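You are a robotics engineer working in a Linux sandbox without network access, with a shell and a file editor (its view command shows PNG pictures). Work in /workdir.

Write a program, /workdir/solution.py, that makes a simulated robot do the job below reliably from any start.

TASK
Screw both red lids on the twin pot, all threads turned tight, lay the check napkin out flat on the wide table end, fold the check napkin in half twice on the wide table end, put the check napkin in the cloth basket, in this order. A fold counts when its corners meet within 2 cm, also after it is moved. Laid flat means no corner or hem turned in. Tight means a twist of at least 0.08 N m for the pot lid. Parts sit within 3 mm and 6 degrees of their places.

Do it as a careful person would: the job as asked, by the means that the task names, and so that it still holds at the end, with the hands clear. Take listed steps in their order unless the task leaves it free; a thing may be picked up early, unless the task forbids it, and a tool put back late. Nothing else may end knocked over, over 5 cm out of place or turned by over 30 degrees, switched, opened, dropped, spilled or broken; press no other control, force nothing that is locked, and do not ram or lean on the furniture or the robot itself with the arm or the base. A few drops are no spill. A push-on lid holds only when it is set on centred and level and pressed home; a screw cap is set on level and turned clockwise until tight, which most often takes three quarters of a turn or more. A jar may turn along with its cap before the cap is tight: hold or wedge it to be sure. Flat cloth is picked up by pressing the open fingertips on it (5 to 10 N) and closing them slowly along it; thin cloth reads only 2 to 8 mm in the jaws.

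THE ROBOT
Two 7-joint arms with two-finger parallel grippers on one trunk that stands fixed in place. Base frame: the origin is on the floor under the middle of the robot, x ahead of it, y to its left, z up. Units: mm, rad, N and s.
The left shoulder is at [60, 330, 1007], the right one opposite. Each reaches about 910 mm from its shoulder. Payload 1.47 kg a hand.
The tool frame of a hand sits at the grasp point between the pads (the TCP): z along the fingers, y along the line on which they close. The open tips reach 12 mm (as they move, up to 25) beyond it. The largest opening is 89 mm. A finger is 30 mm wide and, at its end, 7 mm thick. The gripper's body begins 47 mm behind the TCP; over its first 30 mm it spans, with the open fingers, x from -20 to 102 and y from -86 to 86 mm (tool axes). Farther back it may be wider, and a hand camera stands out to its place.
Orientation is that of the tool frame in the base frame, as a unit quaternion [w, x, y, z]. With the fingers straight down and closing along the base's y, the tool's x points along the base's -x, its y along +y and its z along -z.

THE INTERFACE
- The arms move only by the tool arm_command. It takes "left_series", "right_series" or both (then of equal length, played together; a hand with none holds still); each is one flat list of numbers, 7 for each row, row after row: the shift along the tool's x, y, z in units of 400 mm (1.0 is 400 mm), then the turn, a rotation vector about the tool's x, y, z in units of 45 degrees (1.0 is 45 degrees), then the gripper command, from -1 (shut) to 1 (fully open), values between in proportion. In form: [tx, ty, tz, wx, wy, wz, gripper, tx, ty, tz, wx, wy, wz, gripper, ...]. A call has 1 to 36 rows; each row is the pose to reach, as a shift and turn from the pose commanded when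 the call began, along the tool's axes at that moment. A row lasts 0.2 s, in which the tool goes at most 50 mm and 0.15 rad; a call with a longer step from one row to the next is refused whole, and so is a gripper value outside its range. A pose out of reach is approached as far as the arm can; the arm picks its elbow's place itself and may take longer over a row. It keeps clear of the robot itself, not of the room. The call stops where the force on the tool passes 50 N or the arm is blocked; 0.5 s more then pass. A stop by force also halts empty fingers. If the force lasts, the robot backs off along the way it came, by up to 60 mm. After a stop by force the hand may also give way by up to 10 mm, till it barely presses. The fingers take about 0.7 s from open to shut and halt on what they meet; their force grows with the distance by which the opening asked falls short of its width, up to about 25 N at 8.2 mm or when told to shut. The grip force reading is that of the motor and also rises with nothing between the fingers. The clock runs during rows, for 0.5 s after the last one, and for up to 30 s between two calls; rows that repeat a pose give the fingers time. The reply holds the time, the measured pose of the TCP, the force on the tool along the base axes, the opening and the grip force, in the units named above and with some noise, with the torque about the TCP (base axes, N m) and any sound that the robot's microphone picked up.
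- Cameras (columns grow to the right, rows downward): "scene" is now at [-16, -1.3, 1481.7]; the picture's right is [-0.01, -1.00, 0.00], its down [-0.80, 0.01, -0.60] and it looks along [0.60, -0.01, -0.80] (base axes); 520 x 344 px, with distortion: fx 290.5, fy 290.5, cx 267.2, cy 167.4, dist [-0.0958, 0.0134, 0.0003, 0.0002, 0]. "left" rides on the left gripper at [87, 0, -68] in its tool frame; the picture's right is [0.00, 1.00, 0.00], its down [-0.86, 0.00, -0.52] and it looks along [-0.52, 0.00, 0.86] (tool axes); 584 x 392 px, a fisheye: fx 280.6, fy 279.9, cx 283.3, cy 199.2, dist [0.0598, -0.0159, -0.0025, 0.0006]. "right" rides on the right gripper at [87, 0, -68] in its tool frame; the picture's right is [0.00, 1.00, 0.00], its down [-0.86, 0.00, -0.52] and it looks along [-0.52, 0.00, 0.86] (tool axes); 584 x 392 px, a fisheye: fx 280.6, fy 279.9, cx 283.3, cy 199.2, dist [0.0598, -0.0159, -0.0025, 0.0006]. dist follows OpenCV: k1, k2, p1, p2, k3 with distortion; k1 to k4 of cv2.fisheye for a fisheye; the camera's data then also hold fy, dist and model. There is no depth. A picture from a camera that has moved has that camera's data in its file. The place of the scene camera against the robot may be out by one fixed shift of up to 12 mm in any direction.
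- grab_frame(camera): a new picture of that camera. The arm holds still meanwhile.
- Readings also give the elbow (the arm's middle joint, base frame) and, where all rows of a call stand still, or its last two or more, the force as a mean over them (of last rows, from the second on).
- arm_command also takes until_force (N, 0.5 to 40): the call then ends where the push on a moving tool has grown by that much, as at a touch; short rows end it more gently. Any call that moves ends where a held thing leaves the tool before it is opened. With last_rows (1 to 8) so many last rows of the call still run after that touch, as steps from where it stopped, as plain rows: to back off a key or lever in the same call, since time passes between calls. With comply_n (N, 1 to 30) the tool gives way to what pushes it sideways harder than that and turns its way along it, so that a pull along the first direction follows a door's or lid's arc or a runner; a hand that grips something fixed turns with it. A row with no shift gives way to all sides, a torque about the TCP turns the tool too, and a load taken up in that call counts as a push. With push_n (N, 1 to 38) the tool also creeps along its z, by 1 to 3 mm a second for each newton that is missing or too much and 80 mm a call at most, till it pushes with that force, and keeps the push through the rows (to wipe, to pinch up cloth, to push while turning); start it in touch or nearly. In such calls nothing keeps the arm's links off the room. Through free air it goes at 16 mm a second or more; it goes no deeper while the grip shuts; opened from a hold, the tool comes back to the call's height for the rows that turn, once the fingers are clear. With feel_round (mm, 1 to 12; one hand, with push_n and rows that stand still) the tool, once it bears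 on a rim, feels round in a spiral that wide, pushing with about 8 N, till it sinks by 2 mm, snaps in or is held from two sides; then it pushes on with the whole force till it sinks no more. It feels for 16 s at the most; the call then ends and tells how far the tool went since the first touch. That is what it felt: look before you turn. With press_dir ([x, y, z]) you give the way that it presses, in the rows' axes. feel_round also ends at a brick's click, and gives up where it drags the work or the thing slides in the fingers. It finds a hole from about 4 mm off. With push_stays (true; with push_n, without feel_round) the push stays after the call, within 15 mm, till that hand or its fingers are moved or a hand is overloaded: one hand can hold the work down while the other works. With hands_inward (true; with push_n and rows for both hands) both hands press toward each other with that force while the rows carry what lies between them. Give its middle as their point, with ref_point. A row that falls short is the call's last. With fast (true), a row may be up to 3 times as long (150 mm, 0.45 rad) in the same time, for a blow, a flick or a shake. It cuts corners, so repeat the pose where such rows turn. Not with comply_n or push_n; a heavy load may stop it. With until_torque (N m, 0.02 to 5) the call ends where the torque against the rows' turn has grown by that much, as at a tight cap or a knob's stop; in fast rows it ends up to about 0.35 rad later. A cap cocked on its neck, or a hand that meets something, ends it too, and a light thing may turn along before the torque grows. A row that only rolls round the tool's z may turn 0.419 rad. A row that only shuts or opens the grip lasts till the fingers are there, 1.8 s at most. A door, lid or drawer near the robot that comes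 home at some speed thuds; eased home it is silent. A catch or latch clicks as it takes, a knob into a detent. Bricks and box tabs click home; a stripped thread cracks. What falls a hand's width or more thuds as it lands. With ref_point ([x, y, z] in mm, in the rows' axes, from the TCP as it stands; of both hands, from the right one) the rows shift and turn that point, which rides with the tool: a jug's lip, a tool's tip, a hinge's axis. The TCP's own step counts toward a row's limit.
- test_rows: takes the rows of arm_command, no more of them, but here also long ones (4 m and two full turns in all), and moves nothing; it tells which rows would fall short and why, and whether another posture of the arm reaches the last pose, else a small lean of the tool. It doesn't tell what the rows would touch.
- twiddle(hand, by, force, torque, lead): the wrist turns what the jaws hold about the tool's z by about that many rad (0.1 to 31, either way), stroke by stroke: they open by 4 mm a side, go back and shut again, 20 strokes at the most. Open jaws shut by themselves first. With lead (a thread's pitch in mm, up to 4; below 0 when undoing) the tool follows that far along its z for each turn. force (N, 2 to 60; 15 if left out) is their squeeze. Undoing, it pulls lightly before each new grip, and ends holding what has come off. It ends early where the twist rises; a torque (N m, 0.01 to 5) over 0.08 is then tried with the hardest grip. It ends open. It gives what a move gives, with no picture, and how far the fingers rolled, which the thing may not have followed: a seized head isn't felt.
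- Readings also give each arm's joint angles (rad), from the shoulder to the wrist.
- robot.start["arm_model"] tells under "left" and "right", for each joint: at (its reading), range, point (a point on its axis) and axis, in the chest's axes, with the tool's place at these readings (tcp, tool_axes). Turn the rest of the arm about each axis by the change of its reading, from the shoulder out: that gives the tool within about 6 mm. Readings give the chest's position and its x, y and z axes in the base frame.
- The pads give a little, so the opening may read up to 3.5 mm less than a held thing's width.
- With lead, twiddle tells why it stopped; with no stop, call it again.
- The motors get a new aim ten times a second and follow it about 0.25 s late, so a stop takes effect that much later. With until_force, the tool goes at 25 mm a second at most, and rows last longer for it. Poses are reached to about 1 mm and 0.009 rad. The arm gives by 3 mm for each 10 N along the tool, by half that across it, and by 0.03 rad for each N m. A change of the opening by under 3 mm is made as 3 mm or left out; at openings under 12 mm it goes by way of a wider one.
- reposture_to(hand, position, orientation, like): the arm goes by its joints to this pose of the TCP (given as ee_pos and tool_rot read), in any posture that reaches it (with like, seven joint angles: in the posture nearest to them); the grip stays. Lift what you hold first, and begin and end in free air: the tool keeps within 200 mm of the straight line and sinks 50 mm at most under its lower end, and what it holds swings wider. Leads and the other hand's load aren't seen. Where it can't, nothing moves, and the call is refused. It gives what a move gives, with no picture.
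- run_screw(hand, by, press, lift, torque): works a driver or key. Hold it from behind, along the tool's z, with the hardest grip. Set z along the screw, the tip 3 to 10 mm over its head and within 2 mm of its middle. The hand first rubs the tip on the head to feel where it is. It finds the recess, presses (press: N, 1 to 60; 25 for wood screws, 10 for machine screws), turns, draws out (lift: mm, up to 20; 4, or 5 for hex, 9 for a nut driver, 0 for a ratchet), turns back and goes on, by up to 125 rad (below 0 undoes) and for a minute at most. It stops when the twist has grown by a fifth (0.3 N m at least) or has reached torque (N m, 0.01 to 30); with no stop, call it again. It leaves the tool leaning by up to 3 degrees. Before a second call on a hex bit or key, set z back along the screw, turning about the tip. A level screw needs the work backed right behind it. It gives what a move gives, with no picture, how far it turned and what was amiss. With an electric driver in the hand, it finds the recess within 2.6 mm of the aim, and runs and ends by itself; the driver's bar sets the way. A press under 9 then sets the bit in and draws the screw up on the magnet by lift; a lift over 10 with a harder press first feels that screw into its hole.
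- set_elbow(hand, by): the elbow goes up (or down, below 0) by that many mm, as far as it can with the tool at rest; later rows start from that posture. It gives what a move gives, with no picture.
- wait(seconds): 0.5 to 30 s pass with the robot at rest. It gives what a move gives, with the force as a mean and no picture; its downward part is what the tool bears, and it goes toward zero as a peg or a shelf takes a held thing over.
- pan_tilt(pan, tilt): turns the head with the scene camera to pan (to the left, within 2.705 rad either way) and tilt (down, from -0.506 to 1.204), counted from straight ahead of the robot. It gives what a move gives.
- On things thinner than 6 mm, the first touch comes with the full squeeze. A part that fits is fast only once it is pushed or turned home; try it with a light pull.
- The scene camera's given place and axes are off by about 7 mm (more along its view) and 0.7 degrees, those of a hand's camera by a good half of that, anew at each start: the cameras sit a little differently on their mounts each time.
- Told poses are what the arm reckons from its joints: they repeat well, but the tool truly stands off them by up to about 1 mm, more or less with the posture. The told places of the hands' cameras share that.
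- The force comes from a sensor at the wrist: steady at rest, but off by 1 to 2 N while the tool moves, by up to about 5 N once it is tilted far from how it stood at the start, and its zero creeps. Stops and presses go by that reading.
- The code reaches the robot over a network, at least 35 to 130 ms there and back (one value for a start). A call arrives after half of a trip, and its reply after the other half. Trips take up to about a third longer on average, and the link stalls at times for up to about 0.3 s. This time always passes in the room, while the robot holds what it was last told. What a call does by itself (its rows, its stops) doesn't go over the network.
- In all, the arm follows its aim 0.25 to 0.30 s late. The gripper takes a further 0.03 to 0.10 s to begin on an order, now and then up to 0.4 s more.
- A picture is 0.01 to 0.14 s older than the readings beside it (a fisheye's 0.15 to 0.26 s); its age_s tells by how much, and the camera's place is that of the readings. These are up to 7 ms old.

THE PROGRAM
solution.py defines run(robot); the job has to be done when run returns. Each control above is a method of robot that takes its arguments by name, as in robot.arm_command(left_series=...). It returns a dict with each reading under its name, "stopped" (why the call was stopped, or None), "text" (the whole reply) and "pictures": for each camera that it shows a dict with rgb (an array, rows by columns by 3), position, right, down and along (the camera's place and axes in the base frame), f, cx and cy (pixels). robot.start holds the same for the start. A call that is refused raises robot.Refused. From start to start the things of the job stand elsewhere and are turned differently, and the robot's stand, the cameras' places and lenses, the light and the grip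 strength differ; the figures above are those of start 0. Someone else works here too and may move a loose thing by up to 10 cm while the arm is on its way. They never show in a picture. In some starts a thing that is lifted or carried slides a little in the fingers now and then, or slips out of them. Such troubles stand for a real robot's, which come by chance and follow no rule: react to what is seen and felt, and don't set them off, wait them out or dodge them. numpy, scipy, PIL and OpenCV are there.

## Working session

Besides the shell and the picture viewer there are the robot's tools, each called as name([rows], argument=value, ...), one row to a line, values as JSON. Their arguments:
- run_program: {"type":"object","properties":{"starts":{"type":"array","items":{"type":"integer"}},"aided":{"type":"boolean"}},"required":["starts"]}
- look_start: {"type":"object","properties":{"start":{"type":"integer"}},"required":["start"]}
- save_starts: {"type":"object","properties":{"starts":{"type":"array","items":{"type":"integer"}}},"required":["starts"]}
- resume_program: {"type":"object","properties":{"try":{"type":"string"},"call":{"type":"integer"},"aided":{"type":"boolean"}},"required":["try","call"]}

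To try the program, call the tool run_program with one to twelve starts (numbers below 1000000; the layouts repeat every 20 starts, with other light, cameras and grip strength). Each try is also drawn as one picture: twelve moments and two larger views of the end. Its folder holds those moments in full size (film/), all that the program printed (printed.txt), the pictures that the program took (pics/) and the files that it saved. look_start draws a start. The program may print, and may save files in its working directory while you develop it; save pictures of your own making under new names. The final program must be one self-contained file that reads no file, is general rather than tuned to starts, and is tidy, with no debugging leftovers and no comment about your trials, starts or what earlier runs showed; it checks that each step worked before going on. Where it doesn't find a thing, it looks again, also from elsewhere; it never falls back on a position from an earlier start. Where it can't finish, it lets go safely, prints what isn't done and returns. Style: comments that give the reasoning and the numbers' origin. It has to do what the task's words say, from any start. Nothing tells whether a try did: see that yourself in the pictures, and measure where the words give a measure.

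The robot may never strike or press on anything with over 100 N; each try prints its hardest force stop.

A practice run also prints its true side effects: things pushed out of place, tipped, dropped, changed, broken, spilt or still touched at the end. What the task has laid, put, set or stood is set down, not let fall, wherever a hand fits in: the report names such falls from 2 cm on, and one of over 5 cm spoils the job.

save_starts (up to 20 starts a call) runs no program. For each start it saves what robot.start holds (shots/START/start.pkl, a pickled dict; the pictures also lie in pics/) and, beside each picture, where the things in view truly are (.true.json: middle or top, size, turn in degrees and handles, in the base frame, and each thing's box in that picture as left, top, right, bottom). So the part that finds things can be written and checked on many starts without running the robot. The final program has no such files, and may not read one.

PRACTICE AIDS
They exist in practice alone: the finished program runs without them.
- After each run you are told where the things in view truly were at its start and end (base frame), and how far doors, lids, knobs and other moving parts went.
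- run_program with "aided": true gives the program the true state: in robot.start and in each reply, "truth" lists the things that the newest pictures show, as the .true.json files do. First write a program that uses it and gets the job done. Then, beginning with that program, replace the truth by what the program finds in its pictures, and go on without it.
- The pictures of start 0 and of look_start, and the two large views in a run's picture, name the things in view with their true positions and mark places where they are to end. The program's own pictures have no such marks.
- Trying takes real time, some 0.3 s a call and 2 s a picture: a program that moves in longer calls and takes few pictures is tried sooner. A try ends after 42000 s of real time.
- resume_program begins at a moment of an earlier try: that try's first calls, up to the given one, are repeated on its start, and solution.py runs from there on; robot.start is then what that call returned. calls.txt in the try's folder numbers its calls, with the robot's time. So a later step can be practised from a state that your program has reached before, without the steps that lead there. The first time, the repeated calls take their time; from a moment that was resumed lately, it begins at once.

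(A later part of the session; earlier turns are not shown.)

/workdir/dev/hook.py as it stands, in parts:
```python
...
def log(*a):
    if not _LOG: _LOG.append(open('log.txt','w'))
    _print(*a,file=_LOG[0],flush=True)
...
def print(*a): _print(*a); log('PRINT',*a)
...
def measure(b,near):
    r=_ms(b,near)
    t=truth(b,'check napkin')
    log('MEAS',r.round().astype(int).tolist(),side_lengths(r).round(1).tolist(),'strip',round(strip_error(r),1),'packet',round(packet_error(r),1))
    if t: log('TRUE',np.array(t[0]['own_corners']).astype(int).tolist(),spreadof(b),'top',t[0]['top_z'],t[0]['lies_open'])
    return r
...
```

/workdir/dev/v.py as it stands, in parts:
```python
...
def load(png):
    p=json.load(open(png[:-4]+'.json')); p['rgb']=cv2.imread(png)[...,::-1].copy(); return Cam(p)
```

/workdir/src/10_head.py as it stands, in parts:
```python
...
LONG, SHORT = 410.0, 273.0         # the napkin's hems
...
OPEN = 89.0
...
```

```bash
cd /workdir; cat > dev/top.sh <<'P'
#!/bin/bash
# top.sh RUN: step outline
awk '/^#/{n=$1} /^>>/{printf "%s%s ",$2,n} /^HANG/{printf "[%s %s %s] ",$2,$3,$4} /^OPEN/{printf "%s ",$2} /^PRINT/{printf "\n   !! %s %s\n",n,substr($0,7,90)} /^SEEN/{match($0,/sides.*/); s=substr($0,RSTART+6); gsub(/, /,",",s); printf "\n  {%s} ",s} /^MEAS/{match($0,/\]\] .*/); s=substr($0,RSTART+3); gsub(/, /,",",s); printf "\n  M %s ",s} /^TRUE/{s=substr($0,6); gsub(/, /,",",s); sub(/ \[[0-9.,]*\] top/," top",s); printf "T %s ",s}' /workdir/runs/$1/log.txt | sed 's/take_long_hem/LONG/g; s/catch_lowest/catch/g; s/swap_to_flap/swap/g; s/take_near_hem/NEAR/g; s/lay_back#[0-9]*//g'; echo
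P
chmod +x dev/top.sh; for r in 60 62 64; do echo == $r; dev/top.sh 056_start$r; done
```

```text
== 60

   !! #38 lids: the lid is not in the fingers

  {[165,152,220,194] gaps [7,1,18,38] area 0.307 skew -40} make_room#75 
  {[164,151,221,194] gaps [7,0,19,39] area 0.308 skew -38} LONG#82 catch#87 [428 l:c0@41 r:c2@24] catch#98 [489 l:c0@41 r:c2@24] swap#108 [370 l:c0@41 r:c1@24] True  
  {[390,266,413,243] gaps [3,1,10,9] area 0.923 skew 15} draw_out#127 
  {[401,272,414,274] gaps [0,1,5,8] area 0.998 skew 18} square_up#132 
  {[412,273,415,275] gaps [2,1,2,6] area 1.017 skew -3} 
  M [412.0,272.8999938964844,414.3999938964844,274.3999938964844] strip 271.7 packet 448.3 T [[402,249,723],[392,-161,728],[667,-172,721],[674,244,721]] top 728.0 1.0 fold_lengthwise#141 
  M [412.6000061035156,137.3000030517578,419.70001220703125,139.89999389648438] strip 7.6 packet 417.4 T [[550,247,721],[537,-166,721],[537,-169,725],[547,247,722]] top 728.0 0.51 fold_crosswise#153 
  M [210.39999389648438,142.0,212.89999389648438,138.6999969482422] strip 7.4 packet 6.2 T [[551,18,725],[544,13,723],[545,12,726],[548,20,724]] top 737.0 0.26 put_in_basket#167 take_crest#169 
  M [214.39999389648438,145.89999389648438,217.39999389648438,144.5] strip 15.1 packet 16.5 T [[618,276,729],[612,276,729],[611,273,734],[614,276,728]] top 739.0 0.26 
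   !! #179 napkin: in the basket the corners lie some 17 mm apart
put_down#179 
  {[222,146,221,144] gaps [2,4,3,2] area 0.29 skew -2} LONG#184 catch#190 
   !! #195 napkin: the napkin is not in the fingers
put_down#195 
  {[231,196,87,211] gaps [42,4,42,11] area 0.217 skew 126} LONG#200 catch#206 [413 l:c0@26 r:c2@21] catch#217 [492 l:c0@18 r:c2@22] swap#227 [396 l:c0@17 r:c1@23] True  
  {[413,260,407,269] gaps [4,1,6,7] area 0.972 skew 18} draw_out#247 
  {[410,273,412,272] gaps [4,1,6,5] area 1.006 skew 12} square_up#252 
  {[415,273,414,277] gaps [5,2,4,5] area 1.024 skew 0} 
  M [415.8999938964844,273.20001220703125,413.1000061035156,276.20001220703125] strip 275.3 packet 446.0 T [[405,243,724],[398,-168,725],[672,-174,721],[678,241,721]] top 726.0 1.0 fold_lengthwise#261 
  M [414.3999938964844,136.89999389648438,420.70001220703125,140.6999969482422] strip 7.6 packet 419.4 T [[545,245,721],[542,-168,721],[542,-170,724],[544,236,722]] top 734.0 0.52 fold_crosswise#272 
  M [209.10000610351562,140.1999969482422,213.89999389648438,136.60000610351562] strip 5.9 packet 6.4 T [[539,13,723],[547,18,724],[547,18,728],[547,29,726]] top 735.0 0.26 put_in_basket#286 take_crest#288 
  M [217.60000610351562,146.8000030517578,215.10000610351562,144.0] strip 16.7 packet 14.2 T [[612,277,730],[618,278,731],[616,277,733],[612,277,729]] top 734.0 0.26 
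   !! #298 done

   !! #299 real 3172

== 62

   !! #63 lids: the lid has slid in the fingers

  {[168,153,219,194] gaps [8,2,17,39] area 0.311 skew -41} make_room#115 
  {[168,154,222,194] gaps [7,2,19,39] area 0.313 skew -39} LONG#122 catch#127 [459 l:c0@44 r:c2@24] swap#137 [376 l:c0@45 r:c1@20] True  
  {[395,265,409,239] gaps [3,0,9,8] area 0.91 skew 11} draw_out#155 
  {[402,270,413,273] gaps [1,0,6,8] area 0.995 skew 13} square_up#160 
  {[412,274,413,275] gaps [0,1,5,6] area 1.017 skew 1} 
  M [412.29998779296875,274.3999938964844,411.70001220703125,273.1000061035156] strip 271.8 packet 444.2 T [[351,284,724],[346,-124,725],[621,-136,721],[624,280,721]] top 728.0 0.99 fold_lengthwise#169 
  M [414.29998779296875,138.8000030517578,419.0,138.10000610351562] strip 4.7 packet 416.0 T [[493,287,721],[493,-126,721],[492,-132,723],[494,282,721]] top 730.0 0.51 fold_crosswise#183 
  M [207.60000610351562,140.39999389648438,218.3000030517578,139.60000610351562] strip 11.4 packet 14.9 T [[475,32,724],[487,44,726],[486,41,729],[485,55,729]] top 737.0 0.26 put_in_basket#197 take_crest#199 
  M [216.89999389648438,150.3000030517578,217.5,141.8000030517578] strip 23.7 packet 21.0 T [[523,308,729],[534,316,728],[532,314,731],[524,312,728]] top 741.0 0.26 
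   !! #210 napkin: in the basket the corners lie some 21 mm apart
put_down#210 
  {[221,150,227,144] gaps [3,1,11,4] area 0.296 skew 10} LONG#216 catch#222 [431 l:c2@60 r:c0@48] catch#233 [490 l:c2@49 r:c0@49] swap#243 [380 l:c2@49 r:c3@24] True  
  {[340,264,439,242] gaps [10,3,29,14] area 0.889 skew 52} draw_out#262 
  {[360,280,425,278] gaps [0,9,4,21] area 1.009 skew -43} NEAR#267 [348 l:c2@45 r:c3@36]  
  {[412,241,414,270] gaps [3,1,6,24] area 0.946 skew 23} draw_out#278 
  {[399,265,421,279] gaps [8,15,9,25] area 0.982 skew 28} LONG#283 catch#288 [489 l:c2@24 r:c0@26] swap#298 [389 l:c2@24 r:c3@21] True  
  {[399,253,418,245] gaps [3,2,12,21] area 0.91 skew 25} draw_out#316 
  {[406,274,409,275] gaps [2,2,6,23] area 1.0 skew 20} NEAR#321 [377 l:c2@25 r:c3@21]  
  {[412,252,415,250] gaps [1,1,4,5] area 0.935 skew 13} draw_out#332 
  {[411,275,414,275] gaps [3,3,4,12] area 1.017 skew 14} LONG#337 catch#342 [485 l:c2@13 r:c0@24] swap#352 [386 l:c2@13 r:c3@24] True  
  {[389,255,408,217] gaps [2,5,10,10] area 0.844 skew 6} draw_out#370 
  {[403,270,414,274] gaps [2,1,6,19] area 0.995 skew 16} NEAR#375 [375 l:c2@24 r:c3@28]  
  {[410,252,416,252] gaps [15,17,3,5] area 0.933 skew 12} draw_out#386 
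  {[410,256,411,259] gaps [4,2,2,4] area 0.952 skew 11} LONG#391 catch#397 [448 l:c1@27 r:c3@34] swap#416 [360 l:c1@28 r:c0@23] False catch#430 [429 l:c2@18 r:c0@25] catch#441 [492 l:c2@18 r:c0@32] swap#451 [386 l:c1@32 r:c0@30] True  
  {[419,259,394,228] gaps [2,8,5,6] area 0.886 skew -1} draw_out#469 
  {[409,274,416,271] gaps [6,4,4,4] area 1.009 skew -16} square_up#474 
  {[416,275,416,271] gaps [8,4,5,1] area 1.021 skew 2} 
  M [416.20001220703125,276.6000061035156,418.20001220703125,270.70001220703125] strip 276.2 packet 457.2 T [[357,-135,722],[362,273,739],[629,274,729],[624,-136,733]] top 739.0 0.98 fold_lengthwise#484 
  M [411.20001220703125,138.10000610351562,428.3999938964844,137.5] strip 17.2 packet 434.8 T [[493,-135,721],[467,272,720],[487,271,750],[490,-137,732]] top 750.0 0.49 
   !! #497 napkin: after the first fold the corners lie some 17 mm apart
put_down#497 
   !! #500 not done: folding the napkin into the basket (no round came out right)

   !! #501 real 5104

== 64

   !! #10 lids: stopped in row 1 (right hand): the force on the tool passed its limit at 50 N (the r

  {[167,152,222,195] gaps [8,1,18,38] area 0.312 skew -38} make_room#92 
  {[166,152,223,197] gaps [8,1,17,40] area 0.314 skew -41} LONG#99 catch#104 [430 l:c0@30 r:c2@28] catch#115 [475 l:c0@31 r:c2@28] swap#125 [370 l:c3@20 r:c2@28] True  
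  {[408,214,376,252] gaps [3,16,5,10] area 0.818 skew -51} draw_out#143 
  {[405,275,413,273] gaps [5,1,14,7] area 1.003 skew -12} NEAR#148 [386 l:c3@31 r:c2@27]  
  {[403,254,415,249] gaps [1,1,8,7] area 0.925 skew -15} draw_out#159 
  {[407,278,416,272] gaps [12,3,7,7] area 1.011 skew -12} LONG#164 catch#169 [455 l:c0@24 r:c2@24] swap#189 [338 l:c3@23 r:c2@23] True  
  {[365,238,403,267] gaps [8,6,3,13] area 0.864 skew -18} draw_out#208 
  {[400,271,416,273] gaps [2,1,6,5] area 0.995 skew -10} square_up#213 
  {[406,273,418,272] gaps [2,1,6,4] area 1.009 skew -2} 
  M [406.79998779296875,272.3999938964844,417.3999938964844,271.6000061035156] strip 268.0 packet 453.4 T [[670,303,723],[678,-112,721],[406,-116,721],[398,284,729]] top 732.0 0.97 fold_lengthwise#223 
  M [401.3999938964844,137.3000030517578,423.3999938964844,139.6999969482422] strip 22.1 packet 424.8 T [[537,306,726],[560,-107,722],[561,-112,721],[534,301,721]] top 729.0 0.5 
   !! #236 napkin: after the first fold the corners lie some 22 mm apart
put_down#236 
  {[402,137,421,139] gaps [1,1,13,5] area 0.509 skew 6} LONG#242 catch#248 [438 l:c0@17 r:c2@32] swap#258 [339 l:c0@18 r:c1@22] True  
  {[359,262,433,262] gaps [6,4,6,22] area 0.918 skew -34} draw_out#277 
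  {[412,275,398,272] gaps [9,2,4,2] area 0.991 skew 27} square_up#282 
  {[417,276,418,273] gaps [6,2,3,5] area 1.031 skew 0} 
  M [419.6000061035156,275.70001220703125,416.70001220703125,273.1000061035156] strip 274.4 packet 454.0 T [[409,304,721],[395,-107,730],[668,-116,721],[680,297,721]] top 730.0 1.0 fold_lengthwise#292 
  M [419.1000061035156,139.5,421.5,139.0] strip 3.2 packet 421.1 T [[550,303,721],[537,-111,721],[538,-110,724],[551,303,721]] top 729.0 0.51 fold_crosswise#306 
  M [211.5,142.8000030517578,215.39999389648438,140.5] strip 9.4 packet 10.7 T [[548,83,724],[542,76,722],[551,81,726],[549,85,723]] top 737.0 0.26 put_in_basket#320 take_crest#322 
  M [217.6999969482422,146.1999969482422,218.39999389648438,146.89999389648438] strip 16.7 packet 18.3 T [[579,360,729],[576,357,728],[578,359,738],[579,360,728]] top 738.0 0.26 
   !! #332 napkin: in the basket the corners lie some 18 mm apart
put_down#332 
   !! #335 not done: folding the napkin into the basket (no round came out right)

   !! #336 real 2995
```

```bash
cd /workdir; sed -i 's/side_lengths(r).round(1).tolist()/side_lengths(r).astype(float).round(1).tolist()/' dev/hook.py; sed -i "s/| sed 's\/take_long_hem/| sed -E 's\/(\\\\.[0-9])[0-9]{6,}\/\\\\1\/g; s\/ strip [0-9]{3}\\\\.[0-9]\/\/; s\/ packet [0-9]{3}\\\\.[0-9]\/\/; s\/take_long_hem/" dev/top.sh; for r in 66 67 69 71 76; do echo == $r; dev/top.sh 056_start$r; done
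```

```text
== 66

  {[166,151,222,195] gaps [8,1,18,40] area 0.311 skew -39} make_room#80 
  {[166,152,222,194] gaps [7,1,19,39] area 0.31 skew -38} LONG#82 catch#87 
   !! #91 napkin: stopped in row 6 (left hand): the arm was blocked (forearm on something outside); 
put_down#91 
  {[151,124,153,98] gaps [11,15,25,4] area 0.157 skew 26} LONG#99 catch#105 [390 l:c2@49 r:c0@35] catch#116 [483 l:c2@28 r:c0@35] swap#126 [379 l:c2@23 r:c3@25] True  
  {[406,250,412,251] gaps [1,1,5,3] area 0.927 skew 19} draw_out#146 
  {[409,274,415,273] gaps [3,1,6,1] area 1.014 skew 14} square_up#151 
  {[418,272,417,276] gaps [4,3,3,1] area 1.028 skew -5} 
  M [418.0,271.7,416.5,275.1] T [[719,-273,721],[727,139,732],[454,144,724],[445,-268,721]] top 732.0 1.0 fold_lengthwise#160 
  M [417.2,134.3,424.1,139.6] strip 7.2 T [[590,-268,726],[598,145,733],[597,144,721],[585,-269,726]] top 733.0 0.5 fold_crosswise#171 
   !! #173 napkin: the arm fell short
put_down#173 
  {[418,135,423,141] gaps [1,1,2,6] area 0.524 skew -6} LONG#180 catch#185 [446 l:c2@11 r:c0@79] swap#195 [380 l:c2@12 r:c3@22] False catch#209 [481 l:c1@36 r:c3@27] swap#220 [364 l:c2@23 r:c3@26] False catch#234 [486 l:c2@23 r:c0@17] swap#244 [379 l:c2@23 r:c3@24] True  
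  {[412,247,405,248] gaps [1,1,1,1] area 0.915 skew 17} draw_out#263 
  {[411,274,415,272] gaps [4,2,4,0] area 1.014 skew 14} square_up#268 
  {[418,273,418,275] gaps [4,3,2,0] area 1.028 skew -8} 
  M [417.2,272.3,417.5,274.7] T [[725,-272,721],[728,142,730],[454,142,721],[448,-270,723]] top 730.0 1.0 fold_lengthwise#277 
  M [413.3,137.0,422.0,139.3] strip 8.7 T [[592,-271,724],[598,142,730],[595,142,721],[590,-272,724]] top 730.0 0.52 fold_crosswise#288 
   !! #290 napkin: the arm fell short
put_down#290 
   !! #294 not done: folding the napkin into the basket (no round came out right)

   !! #294 real 2987

== 67

   !! #39 lids: the lid is not in the fingers

   !! #43 lids: the pot is not in view

  {[165,154,223,194] gaps [7,1,20,38] area 0.311 skew -35} make_room#78 
  {[167,153,223,195] gaps [8,1,20,39] area 0.312 skew -37} LONG#80 catch#85 [439 l:c0@26 r:c2@20] swap#95 [371 l:c0@25 r:c1@23] True  
  {[380,276,417,241] gaps [1,2,16,10] area 0.926 skew 14} draw_out#114 
  {[401,276,411,269] gaps [2,0,7,9] area 0.994 skew 11} square_up#119 
  {[409,275,415,271] gaps [1,1,5,10] area 1.012 skew 1} 
  M [410.5,274.7,413.2,270.1] T [[491,236,721],[492,-173,727],[766,-177,721],[755,229,721]] top 728.0 1.0 fold_lengthwise#128 
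  M [412.1,135.8,420.2,140.0] strip 8.6 T [[643,238,721],[648,-176,721],[647,-179,722],[640,229,722]] top 730.0 0.51 fold_crosswise#139 
  M [194.1,155.6,225.6,139.3] strip 46.4 packet 37.7 T [[655,15,721],[638,21,723],[640,21,724],[647,38,722]] top 743.0 0.26 
   !! #153 napkin: after the second fold the corners lie some 38 mm apart
put_down#153 
  {[194,157,226,139] gaps [3,8,12,7] area 0.275 skew -16} LONG#159 catch#165 [426 l:c0@30 r:c2@77] catch#176 [434 l:c0@29 r:c2@54] swap#186 [394 l:c3@34 r:c2@54] False catch#200 [447 l:c3@28 r:c1@29] swap#211 [395 l:c0@23 r:c1@27] True  
  {[407,232,403,266] gaps [7,2,9,16] area 0.904 skew 0} draw_out#230 
  {[412,268,408,276] gaps [5,1,5,12] area 0.999 skew -5} NEAR#235 [382 l:c0@23 r:c1@20]  
  {[413,257,412,260] gaps [3,0,6,12] area 0.963 skew -7} draw_out#246 
  {[412,274,415,275] gaps [4,1,8,10] area 1.019 skew -2} 
  M [412.5,272.2,414.2,275.0] T [[497,227,721],[502,-183,724],[773,-180,721],[761,223,721]] top 730.0 1.0 fold_lengthwise#255 
  M [415.5,136.3,416.5,140.5] strip 4.1 T [[636,233,721],[647,-182,721],[645,-182,722],[632,220,722]] top 732.0 0.5 fold_crosswise#266 
  M [197.3,161.8,224.1,136.8] strip 53.9 packet 42.1 T [[656,20,722],[638,24,724],[637,24,726],[651,46,722]] top 742.0 0.27 
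   !! #280 napkin: after the second fold the corners lie some 42 mm apart
put_down#280 
   !! #283 not done: folding the napkin into the basket (no round came out right)

   !! #284 real 3023

== 69

  {[166,152,217,193] gaps [6,1,17,39] area 0.307 skew -40} make_room#79 
  {[166,152,221,194] gaps [7,1,19,39] area 0.309 skew -38} LONG#81 catch#86 [455 l:c0@44 r:c2@21] swap#96 
   !! #103 napkin: no place to pinch the napkin
put_down#103 
  {[298,202,255,136] gaps [4,63,3,13] area 0.317 skew -208} LONG#111 catch#117 [419 l:c3@115 r:c2@28] catch#128 [470 l:c0@29 r:c2@29] swap#138 [349 l:c3@21 r:c2@29] True  
  {[388,249,418,245] gaps [3,2,10,4] area 0.895 skew 1} draw_out#158 
  {[335,278,446,279] gaps [3,3,17,21] area 1.006 skew -37} NEAR#163 [350 l:c3@32 r:c2@27]  
  {[414,250,407,250] gaps [2,0,3,4] area 0.927 skew -15} draw_out#174 
  {[411,274,416,271] gaps [6,5,4,4] area 1.012 skew -13} square_up#179 
  {[418,272,414,270] gaps [5,3,4,1] area 1.014 skew 6} 
  M [417.7,271.6,416.7,269.3] T [[776,299,725],[775,-112,721],[501,-110,723],[506,298,729]] top 729.0 0.99 fold_lengthwise#189 
  M [417.0,136.6,417.8,135.1] strip 3.7 T [[643,300,727],[645,-112,722],[643,-114,721],[631,287,720]] top 731.0 0.5 fold_crosswise#201 
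  M [211.3,156.3,212.8,134.6] strip 35.8 packet 25.3 T [[644,104,721],[624,93,727],[626,93,722],[609,97,723]] top 738.0 0.27 
   !! #216 napkin: after the second fold the corners lie some 25 mm apart
put_down#216 
  {[212,161,211,134] gaps [6,4,24,3] area 0.278 skew 22} LONG#222 catch#228 
   !! #249 napkin: the hanging napkin's corner can't be caught
put_down#249 
  {[122,166,162,166] gaps [36,2,21,6] area 0.189 skew 109} LONG#257 catch#262 
   !! #267 napkin: the napkin is not in the fingers
put_down#267 
  {[192,118,137,93] gaps [13,12,4,3] area 0.161 skew 2} LONG#273 catch#279 [380 l:c0@54 r:c2@35] catch#300 [481 l:c0@41 r:c2@33] swap#310 [369 l:c0@41 r:c1@20] True  
  {[371,267,414,248] gaps [1,1,13,13] area 0.904 skew 7} draw_out#330 
  {[397,273,411,266] gaps [4,0,9,8] area 0.979 skew 16} square_up#335 
  {[411,275,412,265] gaps [2,2,6,7] area 1.0 skew 0} 
  M [410.6,274.8,413.6,264.5] T [[504,316,726],[490,-93,727],[765,-105,721],[764,299,721]] top 729.0 0.98 fold_lengthwise#345 
  M [413.7,136.6,421.1,133.5] strip 8.1 T [[646,316,724],[640,-98,721],[638,-99,722],[647,304,723]] top 732.0 0.5 fold_crosswise#357 
  M [203.8,148.6,208.8,135.5] strip 20.9 packet 14.9 T [[617,100,721],[624,84,724],[646,95,722],[626,122,721]] top 744.0 0.25 put_in_basket#372 take_crest#374 
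  M [221.6,157.6,232.6,145.1] strip 39.8 packet 50.9 T [[636,360,728],[654,387,726],[672,394,725],[659,383,732]] top 746.0 0.28 
   !! #384 napkin: in the basket the corners lie some 51 mm apart
put_down#384 
   !! #387 not done: folding the napkin into the basket (no round came out right)

   !! #388 real 3989

== 71

  {[166,152,223,195] gaps [8,0,19,38] area 0.311 skew -37} make_room#65 
  {[167,152,222,195] gaps [9,1,19,40] area 0.312 skew -38} LONG#72 catch#77 [460 l:c0@36 r:c2@19] swap#87 [362 l:c0@37 r:c1@7] False catch#100 [397 l:c3@21 r:c1@10] catch#112 [485 l:c3@21 r:c1@38] swap#122 [387 l:c0@25 r:c1@38] True  
  {[406,238,408,241] gaps [5,1,3,11] area 0.883 skew -17} draw_out#142 
  {[408,276,415,273] gaps [1,11,4,9] area 1.012 skew -14} NEAR#147 
   !! #150 napkin: the napkin is not in the fingers
put_down#150 
  {[231,307,368,277] gaps [3,39,5,14] area 0.689 skew -160} LONG#158 catch#164 [435 l:c3@22 r:c1@10] swap#184 [313 l:c3@22 r:c2@27] catch#197 [420 l:c0@30 r:c2@29] catch#208 [490 l:c0@30 r:c2@24] swap#218 [387 l:c3@21 r:c2@21] False catch#231 [456 l:c3@21 r:c1@12] swap#241 [372 l:c3@21 r:c2@24] True  
  {[411,256,405,222] gaps [7,1,9,4] area 0.876 skew 4} draw_out#260 
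  {[408,276,410,272] gaps [4,4,5,9] area 1.004 skew -6} 
  M [408.7,274.2,411.3,273.7] T [[725,237,721],[696,-166,721],[434,-160,721],[461,242,728]] top 729.0 0.99 fold_lengthwise#269 
  M [407.0,138.1,422.0,138.8] strip 15.0 T [[605,244,722],[576,-160,722],[581,-171,721],[602,242,721]] top 733.0 0.5 
   !! #280 napkin: after the first fold the corners lie some 15 mm apart
put_down#280 
  {[407,139,422,138] gaps [1,1,8,15] area 0.514 skew -3} LONG#286 catch#292 [402 l:c0@82 r:c2@15] catch#303 [492 l:c0@27 r:c2@15] swap#313 [383 l:c0@23 r:c1@20] True  
  {[406,261,409,260] gaps [2,1,1,7] area 0.958 skew 24} draw_out#332 
  {[407,274,415,270] gaps [3,3,4,7] area 1.004 skew 13} square_up#337 
  {[414,274,417,273] gaps [4,3,2,8] area 1.02 skew 1} 
  M [414.1,272.6,416.2,274.5] T [[455,243,721],[451,-166,729],[723,-175,721],[724,237,721]] top 729.0 1.0 fold_lengthwise#346 
  M [418.0,134.3,420.3,140.0] strip 3.9 T [[593,241,721],[588,-168,721],[591,-173,727],[594,239,722]] top 732.0 0.51 fold_crosswise#357 
  M [210.5,140.6,213.0,137.6] strip 4.9 packet 5.0 T [[583,7,722],[591,14,721],[594,10,730],[590,22,727]] top 736.0 0.26 put_in_basket#371 take_crest#373 
  M [216.1,145.5,215.8,145.1] strip 14.0 packet 13.7 T [[697,283,729],[702,286,728],[703,283,735],[699,286,728]] top 739.0 0.26 
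   !! #383 done

   !! #384 real 4780

== 76

  {[165,153,221,194] gaps [6,1,19,39] area 0.308 skew -40} make_room#67 
  {[165,152,220,194] gaps [7,1,18,40] area 0.308 skew -41} LONG#69 catch#74 [451 l:c0@30 r:c2@22] swap#89 [344 l:c3@20 r:c2@21] False catch#102 [476 l:c3@20 r:c1@26] swap#112 [373 l:c3@19 r:c2@24] True  
  {[410,265,405,265] gaps [19,20,0,1] area 0.969 skew 12} draw_out#131 
  {[410,273,413,270] gaps [5,2,1,1] area 1.003 skew 12} square_up#136 
  {[414,272,412,271] gaps [5,3,1,1] area 1.01 skew -11} 
  M [414.7,272.1,412.1,270.5] T [[633,341,724],[625,-72,723],[351,-71,721],[364,333,729]] top 730.0 0.99 fold_lengthwise#145 
  M [414.1,138.3,419.0,137.3] strip 4.9 T [[498,345,725],[487,-70,724],[485,-71,721],[483,331,720]] top 730.0 0.51 fold_crosswise#159 
   !! #168 napkin: the arm fell short
put_down#168 
  {[215,150,211,136] gaps [2,17,1,3] area 0.273 skew -18} LONG#174 catch#179 [402 l:c3@33 r:c1@90] catch#190 [415 l:c3@33 r:c2@61] catch#206 [442 l:c0@9 r:c2@40] swap#216 [415 l:c3@18 r:c2@47] False catch#230 [481 l:c3@19 r:c1@15] swap#240 [369 l:c3@19 r:c2@25] True  
  {[407,247,408,247] gaps [0,5,6,1] area 0.906 skew 19} draw_out#259 
  {[409,273,414,271] gaps [6,3,5,2] area 1.005 skew 13} square_up#264 
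  {[415,273,414,273] gaps [6,3,3,1] area 1.016 skew -5} 
  M [414.2,271.6,413.8,272.0] T [[632,345,724],[621,-70,721],[351,-64,726],[365,340,729]] top 729.0 0.98 fold_lengthwise#273 
  M [412.3,137.3,421.3,137.6] strip 9.2 T [[499,348,729],[488,-66,721],[482,-67,721],[485,335,720]] top 732.0 0.51 fold_crosswise#286 
   !! #294 napkin: stopped in row 9 (left hand): the arm was blocked (arm near the other arm); the co
put_down#294 
   !! #298 not done: folding the napkin into the basket (no round came out right)

   !! #298 real 3570
```

```bash
cd /workdir; for r in 61 73; do echo == $r; dev/top.sh 056_start$r | sed 's/ area / a/; s/ gaps / g/; s/ skew / s/'; done; grep -n "150 N" runs/056_start73/log.txt | cut -c1-600; grep -n "150" runs/056_start73/calls.txt | head
```

```text
== 61

  {[167,152,222,194] g[8,1,18,39] a0.312 s-40} make_room#66 
  {[167,152,223,195] g[8,2,18,40] a0.313 s-42} LONG#68 catch#73 [482 l:c0@29 r:c2@20] swap#83 [396 l:c0@26 r:c1@24] True  
  {[407,261,416,250] g[2,5,3,5] a0.945 s30} draw_out#102 
  {[416,275,410,274] g[9,1,3,6] a1.016 s13} square_up#107 
  {[416,271,416,271] g[7,1,2,8] a1.012 s-6} 
  M [415.5,269.0,415.8,272.2] T [[549,93,721],[544,-318,726],[818,-316,723],[817,88,721]] top 733.0 0.98 fold_lengthwise#116 
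  M [418.7,136.5,419.0,136.6] strip 3.8 T [[692,94,721],[694,-319,721],[695,-316,726],[690,89,722]] top 735.0 0.51 fold_crosswise#127 
   !! #130 napkin: the arm fell short
put_down#130 
  {[418,138,418,135] g[2,3,3,6] a0.512 s2} LONG#137 catch#143 [365 l:c3@75 r:c1@29] catch#154 [424 l:c3@66 r:c1@29] catch#165 [440 l:c0@42 r:c1@14] swap#176 [469 l:c3@19 r:c1@14] catch#189 [464 l:c3@21 r:c1@28] swap#199 [372 l:c0@23 r:c1@28] True  
  {[400,229,405,262] g[6,3,7,9] a0.888 s-8} draw_out#218 
  {[337,286,452,291] g[5,3,38,7] a1.025 s81} NEAR#223 [334 l:c0@28 r:c1@43]  
  {[409,270,414,271] g[10,18,1,6] a0.994 s-9} draw_out#234 
  {[373,276,433,301] g[12,0,25,2] a1.05 s74} LONG#239 catch#244 [351 l:c3@33 r:c1@147] catch#260 [488 l:c3@32 r:c1@32] swap#270 [389 l:c0@30 r:c1@34] True  
  {[406,254,406,264] g[4,1,3,9] a0.947 s-22} draw_out#290 
  {[396,264,415,295] g[4,0,9,6] a1.02 s30} NEAR#295 
   !! #297 napkin: stopped in row 7 (right hand): the held thing left the tool; the commanded pose is
put_down#297 
  {[337,310,419,185] g[11,31,11,9] a0.787 s-118} LONG#302 catch#309 [404 l:c0@12 r:c2@33] catch#320 [491 l:c0@21 r:c2@32] swap#330 [386 l:c3@19 r:c2@32] False catch#344 [480 l:c3@21 r:c1@24] swap#355 [379 l:c3@20 r:c2@21] True  
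  {[405,260,406,249] g[1,5,8,5] a0.928 s8} draw_out#374 
  {[352,292,448,289] g[16,3,37,4] a1.019 s106} NEAR#379 
   !! #379 napkin: no place to pinch the napkin
put_down#379 
  {[394,273,417,288] g[16,0,16,4] a1.018 s48} LONG#384 catch#389 [337 l:c0@32 r:c2@169] catch#405 [491 l:c0@33 r:c2@24] swap#415 [393 l:c3@21 r:c2@21] True  
  {[410,269,403,258] g[6,3,1,6] a0.963 s-26} draw_out#434 
  {[352,280,443,303] g[8,6,28,7] a1.03 s79} NEAR#439 [341 l:c3@27 r:c2@54]  
   !! #445 napkin: the napkin is not in the fingers
put_down#445 
  {[167,133,118,246] g[27,20,8,21] a0.221 s-17} LONG#453 catch#459 [288 l:c2@89 r:c3@62] catch#475 [470 l:c1@7 r:c3@61] swap#485 [393 l:c1@7 r:c0@23] True  
  {[410,259,413,254] g[1,3,15,3] a0.952 s7} draw_out#504 
  {[385,269,440,274] g[6,1,30,5] a1.005 s42} NEAR#509 [382 l:c1@28 r:c0@14]  
  {[412,261,413,256] g[1,3,11,3] a0.963 s7} draw_out#520 
  {[405,274,417,298] g[23,6,14,2] a1.05 s41} LONG#525 catch#530 [380 l:c2@38 r:c0@105] catch#546 [490 l:c2@38 r:c0@45] swap#561 [392 l:c1@22 r:c0@45] True  
  {[399,250,409,260] g[2,9,10,2] a0.924 s-3} draw_out#581 
  {[398,268,415,299] g[8,4,11,1] a1.04 s28} NEAR#586 
   !! #589 napkin: stopped in row 3 (right hand): the held thing left the tool; the commanded pose is
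put_down#589 
   !! #595 napkin: the napkin doesn't come to lie flat
put_down#595 
   !! #598 not done: folding the napkin into the basket (no round came out right)

   !! #598 real 7127

== 73

  {[167,152,223,197] g[8,1,17,41] a0.313 s-44} make_room#65 
  {[167,152,226,195] g[8,1,20,40] a0.313 s-40} LONG#67 catch#72 [464 l:c0@37 r:c2@20] swap#87 [307 l:c0@37 r:c1@53] catch#99 [346 l:c3@42 r:c1@42] catch#110 [491 l:c3@41 r:c1@27] swap#120 [387 l:c0@36 r:c1@27] False catch#134 [469 l:c0@43 r:c2@22] swap#150 [382 l:c0@32 r:c1@23] True  
  {[407,241,410,225] g[8,1,3,8] a0.857 s10} draw_out#168 
  {[410,272,414,273] g[7,0,2,9] a1.01 s9} square_up#173 
  {[415,275,416,274] g[6,2,2,10] a1.026 s-3} 
  M [415.7,276.6,417.2,273.5] T [[354,189,721],[349,-220,725],[625,-225,721],[620,184,721]] top 728.0 1.0 fold_lengthwise#182 
  M [422.8,138.5,419.2,140.8] strip 6.0 T [[493,191,721],[486,-221,721],[488,-223,722],[491,186,722]] top 731.0 0.51 fold_crosswise#194 
   !! #196 napkin: the arm fell short
put_down#196 
  {[421,139,419,139] g[1,2,3,9] a0.525 s0} LONG#202 catch#213 [382 l:c3@74 r:c1@27] catch#224 [418 l:c3@25 r:c1@27] catch#236 [419 l:c3@25 r:c1@36] catch#252 [425 l:c3@31 r:c1@37] catch#263 [415 l:c3@31 r:c1@29] catch#275 [414 l:c0@41 r:c1@30] catch#287 [409 l:c0@44 r:c1@33] catch#312 [411 l:c3@50 r:c1@33] 
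   !! #323 napkin: found no long hem
put_down#323 
  {[155,147,129,158] g[11,41,1,25] a0.173 s-101} LONG#334 catch#342 [378 l:c3@58 r:c2@28] catch#358 [414 l:c3@75 r:c2@28] catch#369 [414 l:c3@76 r:c2@38] catch#380 [413 l:c3@66 r:c2@39] catch#391 [415 l:c3@66 r:c2@17] catch#408 [420 l:c0@51 r:c2@16] catch#424 [412 l:c0@25 r:c2@17] catch#435 [489 l:c0@22 r:c2@18] swap#446 [380 l:c3@23 r:c2@16] True  
  {[407,275,412,250] g[1,3,4,5] a0.965 s-34} draw_out#464 
  {[409,273,415,273] g[3,3,4,5] a1.009 s-14} square_up#469 
  {[415,274,416,271] g[5,3,5,2] a1.019 s4} 
  M [415.3,274.8,416.7,271.1] T [[620,186,725],[628,-229,721],[355,-231,721],[351,174,731]] top 731.0 0.99 fold_lengthwise#478 
  M [416.3,139.8,419.1,137.1] strip 3.8 T [[488,182,730],[494,-232,724],[492,-232,723],[475,169,721]] top 733.0 0.51 fold_crosswise#490 
   !! #492 napkin: the arm fell short
put_down#492 
   !! #496 not done: folding the napkin into the basket (no round came out right)

   !! #496 real 6693

268:#206 t=471.0 L[377,169,26] y180 l[0,1] e20.5 op32.0 F[0.5,-0.6,1.2] tz-0.01 j=[-0.2,0.1,0.7,2.7,-0.1,0.4,0.6]   stopped in row 6 (left hand): the force on the tool passed its limit at 150 N (the readings are from after the stop); the commanded pose is now the measured one  | [[493,191,721],[486,-221,721],[488,-223,722],[491,186,722]] top731 o0.51
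82:82 150.0 s grab_frame
150:150 341.7 s arm_command
```

```bash
cd /workdir; sed -n 258,272p runs/056_start73/log.txt | cut -c1-330; echo; grep -n "#8[6-9] \|#9[0-3] " runs/056_start66/log.txt | cut -c1-420; ls runs/056_start73 | head -20; ls runs/056_start73/film runs/056_start73/pics | head -30
```

```text
#200 t=459.7 L[351,440,241] y180 l[0,0] e1.2 op88.9 F[0.0,-0.4,0.3] tz-0.01 j=[-0.3,-0.6,-0.0,2.5,-0.0,1.2,-0.3] R[351,-440,241] y180 l[0,0] e0.8 op87.1 F[0.7,-0.2,-0.5] tz0.01 j=[0.1,-0.6,-0.4,2.5,-0.2,1.2,-0.1]     | [[493,191,721],[486,-221,721],[488,-223,722],[491,186,722]] top731 o0.51
#201 t=462.9 R[391,-17,302] y180 l[20,0] e1.8 op87.1 F[0.1,-0.1,-0.6] tz0.03 j=[0.3,-0.3,0.5,2.2,-0.1,1.0,0.9] L[350,440,240] y180 l[0,0] e0.3 op88.9 F[0.6,-0.4,-0.1] tz0.0 j=[-0.3,-0.6,-0.0,2.5,-0.0,1.2,-0.3]     | [[493,191,721],[486,-221,721],[488,-223,722],[491,186,722]] top731 o0.51
#202 pic right
gap 444 [328. -18.]
SEEN [[362, 200], [350, -220], [489, -223], [500, 195]] sides [421, 139, 419, 139] gaps [1, 2, 3, 9] area 0.525 skew 0
>> take_long_hem
#203 t=466.8 R[351,-440,240] y180 l[0,0] e0.9 op87.1 F[0.6,0.0,-0.4] tz0.0 j=[0.1,-0.6,-0.4,2.5,-0.2,1.2,-0.1]     | [[493,191,721],[486,-221,721],[488,-223,722],[491,186,722]] top731 o0.51
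#204 t=469.2 L[329,202,150] y180 l[12,0] e0.8 op88.9 F[-0.3,-0.4,0.1] tz0.01 j=[0.1,-0.8,0.5,2.9,0.4,0.8,0.2]     | [[493,191,721],[486,-221,721],[488,-223,722],[491,186,722]] top731 o0.51
#205 pic left
GOAL left [362, 198] -> [376, 170] 180
#206 t=471.0 L[377,169,26] y180 l[0,1] e20.5 op32.0 F[0.5,-0.6,1.2] tz-0.01 j=[-0.2,0.1,0.7,2.7,-0.1,0.4,0.6]   stopped in row 6 (left hand): the force on the tool passed its limit at 150 N (the readings are from after the stop); the commanded pose is now the measured one  | [[493,191,721],[486,-221,721],[488,-223,722],[491,186,
#207 t=472.0 L[377,171,26] y180 l[0,1] e1.2 op45.7 F[0.1,-0.8,0.2] tz-0.01 j=[-0.2,0.1,0.7,2.7,-0.1,0.4,0.5]     | [[493,191,721],[486,-221,721],[488,-223,722],[491,186,722]] top731 o0.51
#208 t=473.5 L[376,170,87] y180 l[0,0] e1.4 op46.1 F[0.3,-0.1,0.0] tz-0.01 j=[-0.2,-0.2,0.7,2.6,0.2,0.7,0.3]     | [[493,191,721],[486,-221,721],[488,-223,722],[491,186,722]] top731 o0.51
#209 t=475.1 L[329,199,151] y180 l[12,0] e1.1 op88.9 F[-0.4,-0.5,-0.1] tz0.02 j=[0.0,-0.8,0.5,2.9,0.4,0.8,0.2]     | [[493,191,721],[486,-221,721],[488,-223,722],[491,186,722]] top731 o0.51
#210 pic left

99:#86 t=146.9 R[615.5,-168.7,2.8] y330 l[0,0] e3.4 op5.9 F[-0.1,1.0,5.7] tz-0.02 j=[-0.0,0.7,0.3,1.8,-0.3,0.7,-2.1]  {'push_n': 6}   | [[568,-26,725],[610,-166,720],[593,-176,721],[675,-6,721]] top788 o0.3
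100:#87 t=148.7 R[612.6,-169.6,6.9] y330 l[0,0] e4.9 op2.9 F[-0.5,0.4,0.1] tz-0.01 j=[-0.0,0.7,0.3,1.8,-0.3,0.7,-2.1]     | [[568,-26,725],[610,-165,720],[592,-174,721],[675,-6,721]] top788 o0.3
102:#88 t=153.7 R[623,-1,699] y240 l[50,29] e3.3 op2.4 F[-0.1,0.5,-0.5] tz-0.04 j=[0.1,0.2,0.5,1.0,-0.2,1.0,-0.4] L[350,440,240] y180 l[0,0] e0.6 op88.9 F[0.3,0.0,0.2] tz0.0 j=[-0.1,-0.6,-0.2,2.5,-0.1,1.2,-0.2]     | [[669,-50,963],[595,27,1203],[636,20,1422],[549,-34,1050]] top1437 o0.08
103:#89 t=159.1 L[455,89,224] y115 l[40,-86] e2.0 op88.9 F[-0.2,-1.3,-0.2] tz0.1 j=[1.6,-1.8,-1.7,2.8,0.8,-0.1,-2.5]     | [[670,-67,965],[596,17,1202],[636,20,1422],[556,-51,1051]] top1438 o0.07
104:#90 pic left
105:#91 t=161.7 L[619,162,224] y115 l[40,-86] e42.8 op88.9 F[-0.2,-1.3,-0.2] tz0.1 j=[1.8,-1.5,-1.7,2.2,0.7,0.3,-2.3]   stopped in row 6 (left hand): the arm was blocked (forearm on something outside); the commanded pose is now the measured one  | [[670,-67,964],[599,19,1201],[637,20,1421],[557,-49,1049]] top1437 o0.07
108:#92 t=162.9 L[619,162,224] y115 l[40,-86] e0.2 op45.5 F[-0.2,-1.3,-0.2] tz0.11 j=[1.8,-1.5,-1.7,2.2,0.7,0.3,-2.3]     | [[669,-68,964],[598,18,1201],[637,20,1421],[556,-49,1049]] top1437 o0.07
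109:#93 t=164.2 L[619,161,284] y115 l[40,-86] e1.0 op45.5 F[-0.3,-1.2,-0.3] tz0.11 j=[1.8,-1.4,-1.6,2.3,0.8,0.3,-2.2]     | [[669,-68,964],[598,18,1201],[637,20,1421],[556,-49,1049]] top1437 o0.07
calls.txt
film
film.png
log.txt
pics
printed.txt
solution.py
state.pkl
v003_scene.pkl
v005_right.pkl
v008_right.pkl
v014_right.pkl
v016_right.pkl
v035_right.pkl
v037_right.pkl
v043_right.pkl
v045_right.pkl
v063_right.pkl
v065_right.pkl
v067_right.pkl
runs/056_start73/film:
00_0s.png
01_48s.png
02_87s.png
03_150s.png
04_218s.png
05_334s.png
06_434s.png
07_636s.png
08_751s.png
09_933s.png
10_1108s.png
11_1247s.png

runs/056_start73/pics:
000_left.json
000_left.png
000_right.json
000_right.png
000_scene.json
000_scene.png
004_scene.json
004_scene.png
006_right.json
006_right.png
010_right.json
010_right.png
018_right.json
018_right.png
020_right.json
```

```bash
cd /workdir; cat > /tmp/b.py <<'P'
import glob,pickle,sys
for r in sys.argv[1:]:
    last=None; out=[]
    for f in sorted(glob.glob(f'/workdir/runs/056_start{r}/v*.pkl')):
        t=[x for x in pickle.load(open(f,'rb'))['readings'].get('truth') or [] if x['name']=='cloth basket' and 'centre' in x]
        if t:
            c=(*[round(v) for v in t[0]['centre'][:2]],round(t[0]['yaw']))
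            if c!=last: out.append((f.split('/')[-1][:4],c)); last=c
    print(r,out)
P
python3 /tmp/b.py 60 62 64 71 73 76; grep -n "make_room" -A9 runs/056_start71/log.txt | cut -c1-200
```

```text
60 [('v003', (538, 342, -94)), ('v082', (540, 373, -94)), ('v110', (571, 369, -91)), ('v121', (560, 370, -92)), ('v137', (560, 377, -90)), ('v150', (559, 378, -90)), ('v229', (561, 378, -90))]
62 [('v003', (478, 393, -101)), ('v122', (483, 422, -101))]
64 [('v003', (519, 438, -85)), ('v099', (518, 448, -85)), ('v317', (520, 459, -87))]
71 [('v003', (590, 350, -92)), ('v072', (591, 371, -91)), ('v089', (615, 370, -90)), ('v124', (647, 367, -87)), ('v128', (642, 369, -89)), ('v243', (643, 383, -87))]
73 [('v003', (476, 331, -88)), ('v191', (476, 332, -88)), ('v210', (477, 335, -88))]
76 [('v003', (443, 497, -91)), ('v174', (443, 499, -91))]
74:>> make_room
75-#66 t=116.4 L[553,357,253] y180 l[15,0] e1.4 op88.7 F[-0.1,-0.2,0.1] tz0.02 j=[0.2,-0.1,-0.2,2.2,-0.0,0.8,-0.0]     | [[568,74,724],[610,-60,731],[583,-90,738],[675,94,721]] top788 o0.3
76-#67 pic left
77-#68 t=119.2 L[594,439,19] y178 l[0,0] e1.5 op0.0 F[-0.2,0.1,0.5] tz0.0 j=[0.0,0.6,-0.2,1.9,0.2,0.7,-0.4]     | [[568,74,724],[610,-60,731],[583,-90,738],[675,94,721]] top788 o0.3
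78-#69 t=121.4 L[593,483,18] y179 l[0,0] e1.1 op0.0 F[0.0,-0.1,0.2] tz0.0 j=[-0.1,0.6,-0.2,1.9,0.2,0.7,-0.4]     | [[568,74,724],[610,-60,731],[583,-90,738],[675,94,721]] top788 o0.3
79-#70 t=122.8 L[593,472,87] y179 l[0,0] e1.3 op0.0 F[0.0,-0.2,-0.1] tz0.01 j=[-0.0,0.4,-0.3,1.9,0.1,0.8,-0.4]     | [[568,74,724],[610,-60,731],[583,-90,738],[675,94,721]] top788 o0.3
80-#71 t=125.3 R[492,11,303] y180 l[20,0] e0.5 op88.0 F[0.0,-0.4,0.3] tz0.02 j=[0.4,0.0,0.4,1.9,-0.3,1.0,0.9] L[351,440,241] y180 l[0,0] e1.1 op88.7 F[-0.4,0.1,0.1] tz0.0 j=[-0.0,-0.6,-0.3,2.5,-0.2,1.
81-#72 pic right
82-gap 448 [428.  23.]
83-SEEN [[538, 47], [610, -104], [755, -55], [697, 160]] sides [167, 152, 222, 195] gaps [9, 1, 19, 40] area 0.312 skew -38
```

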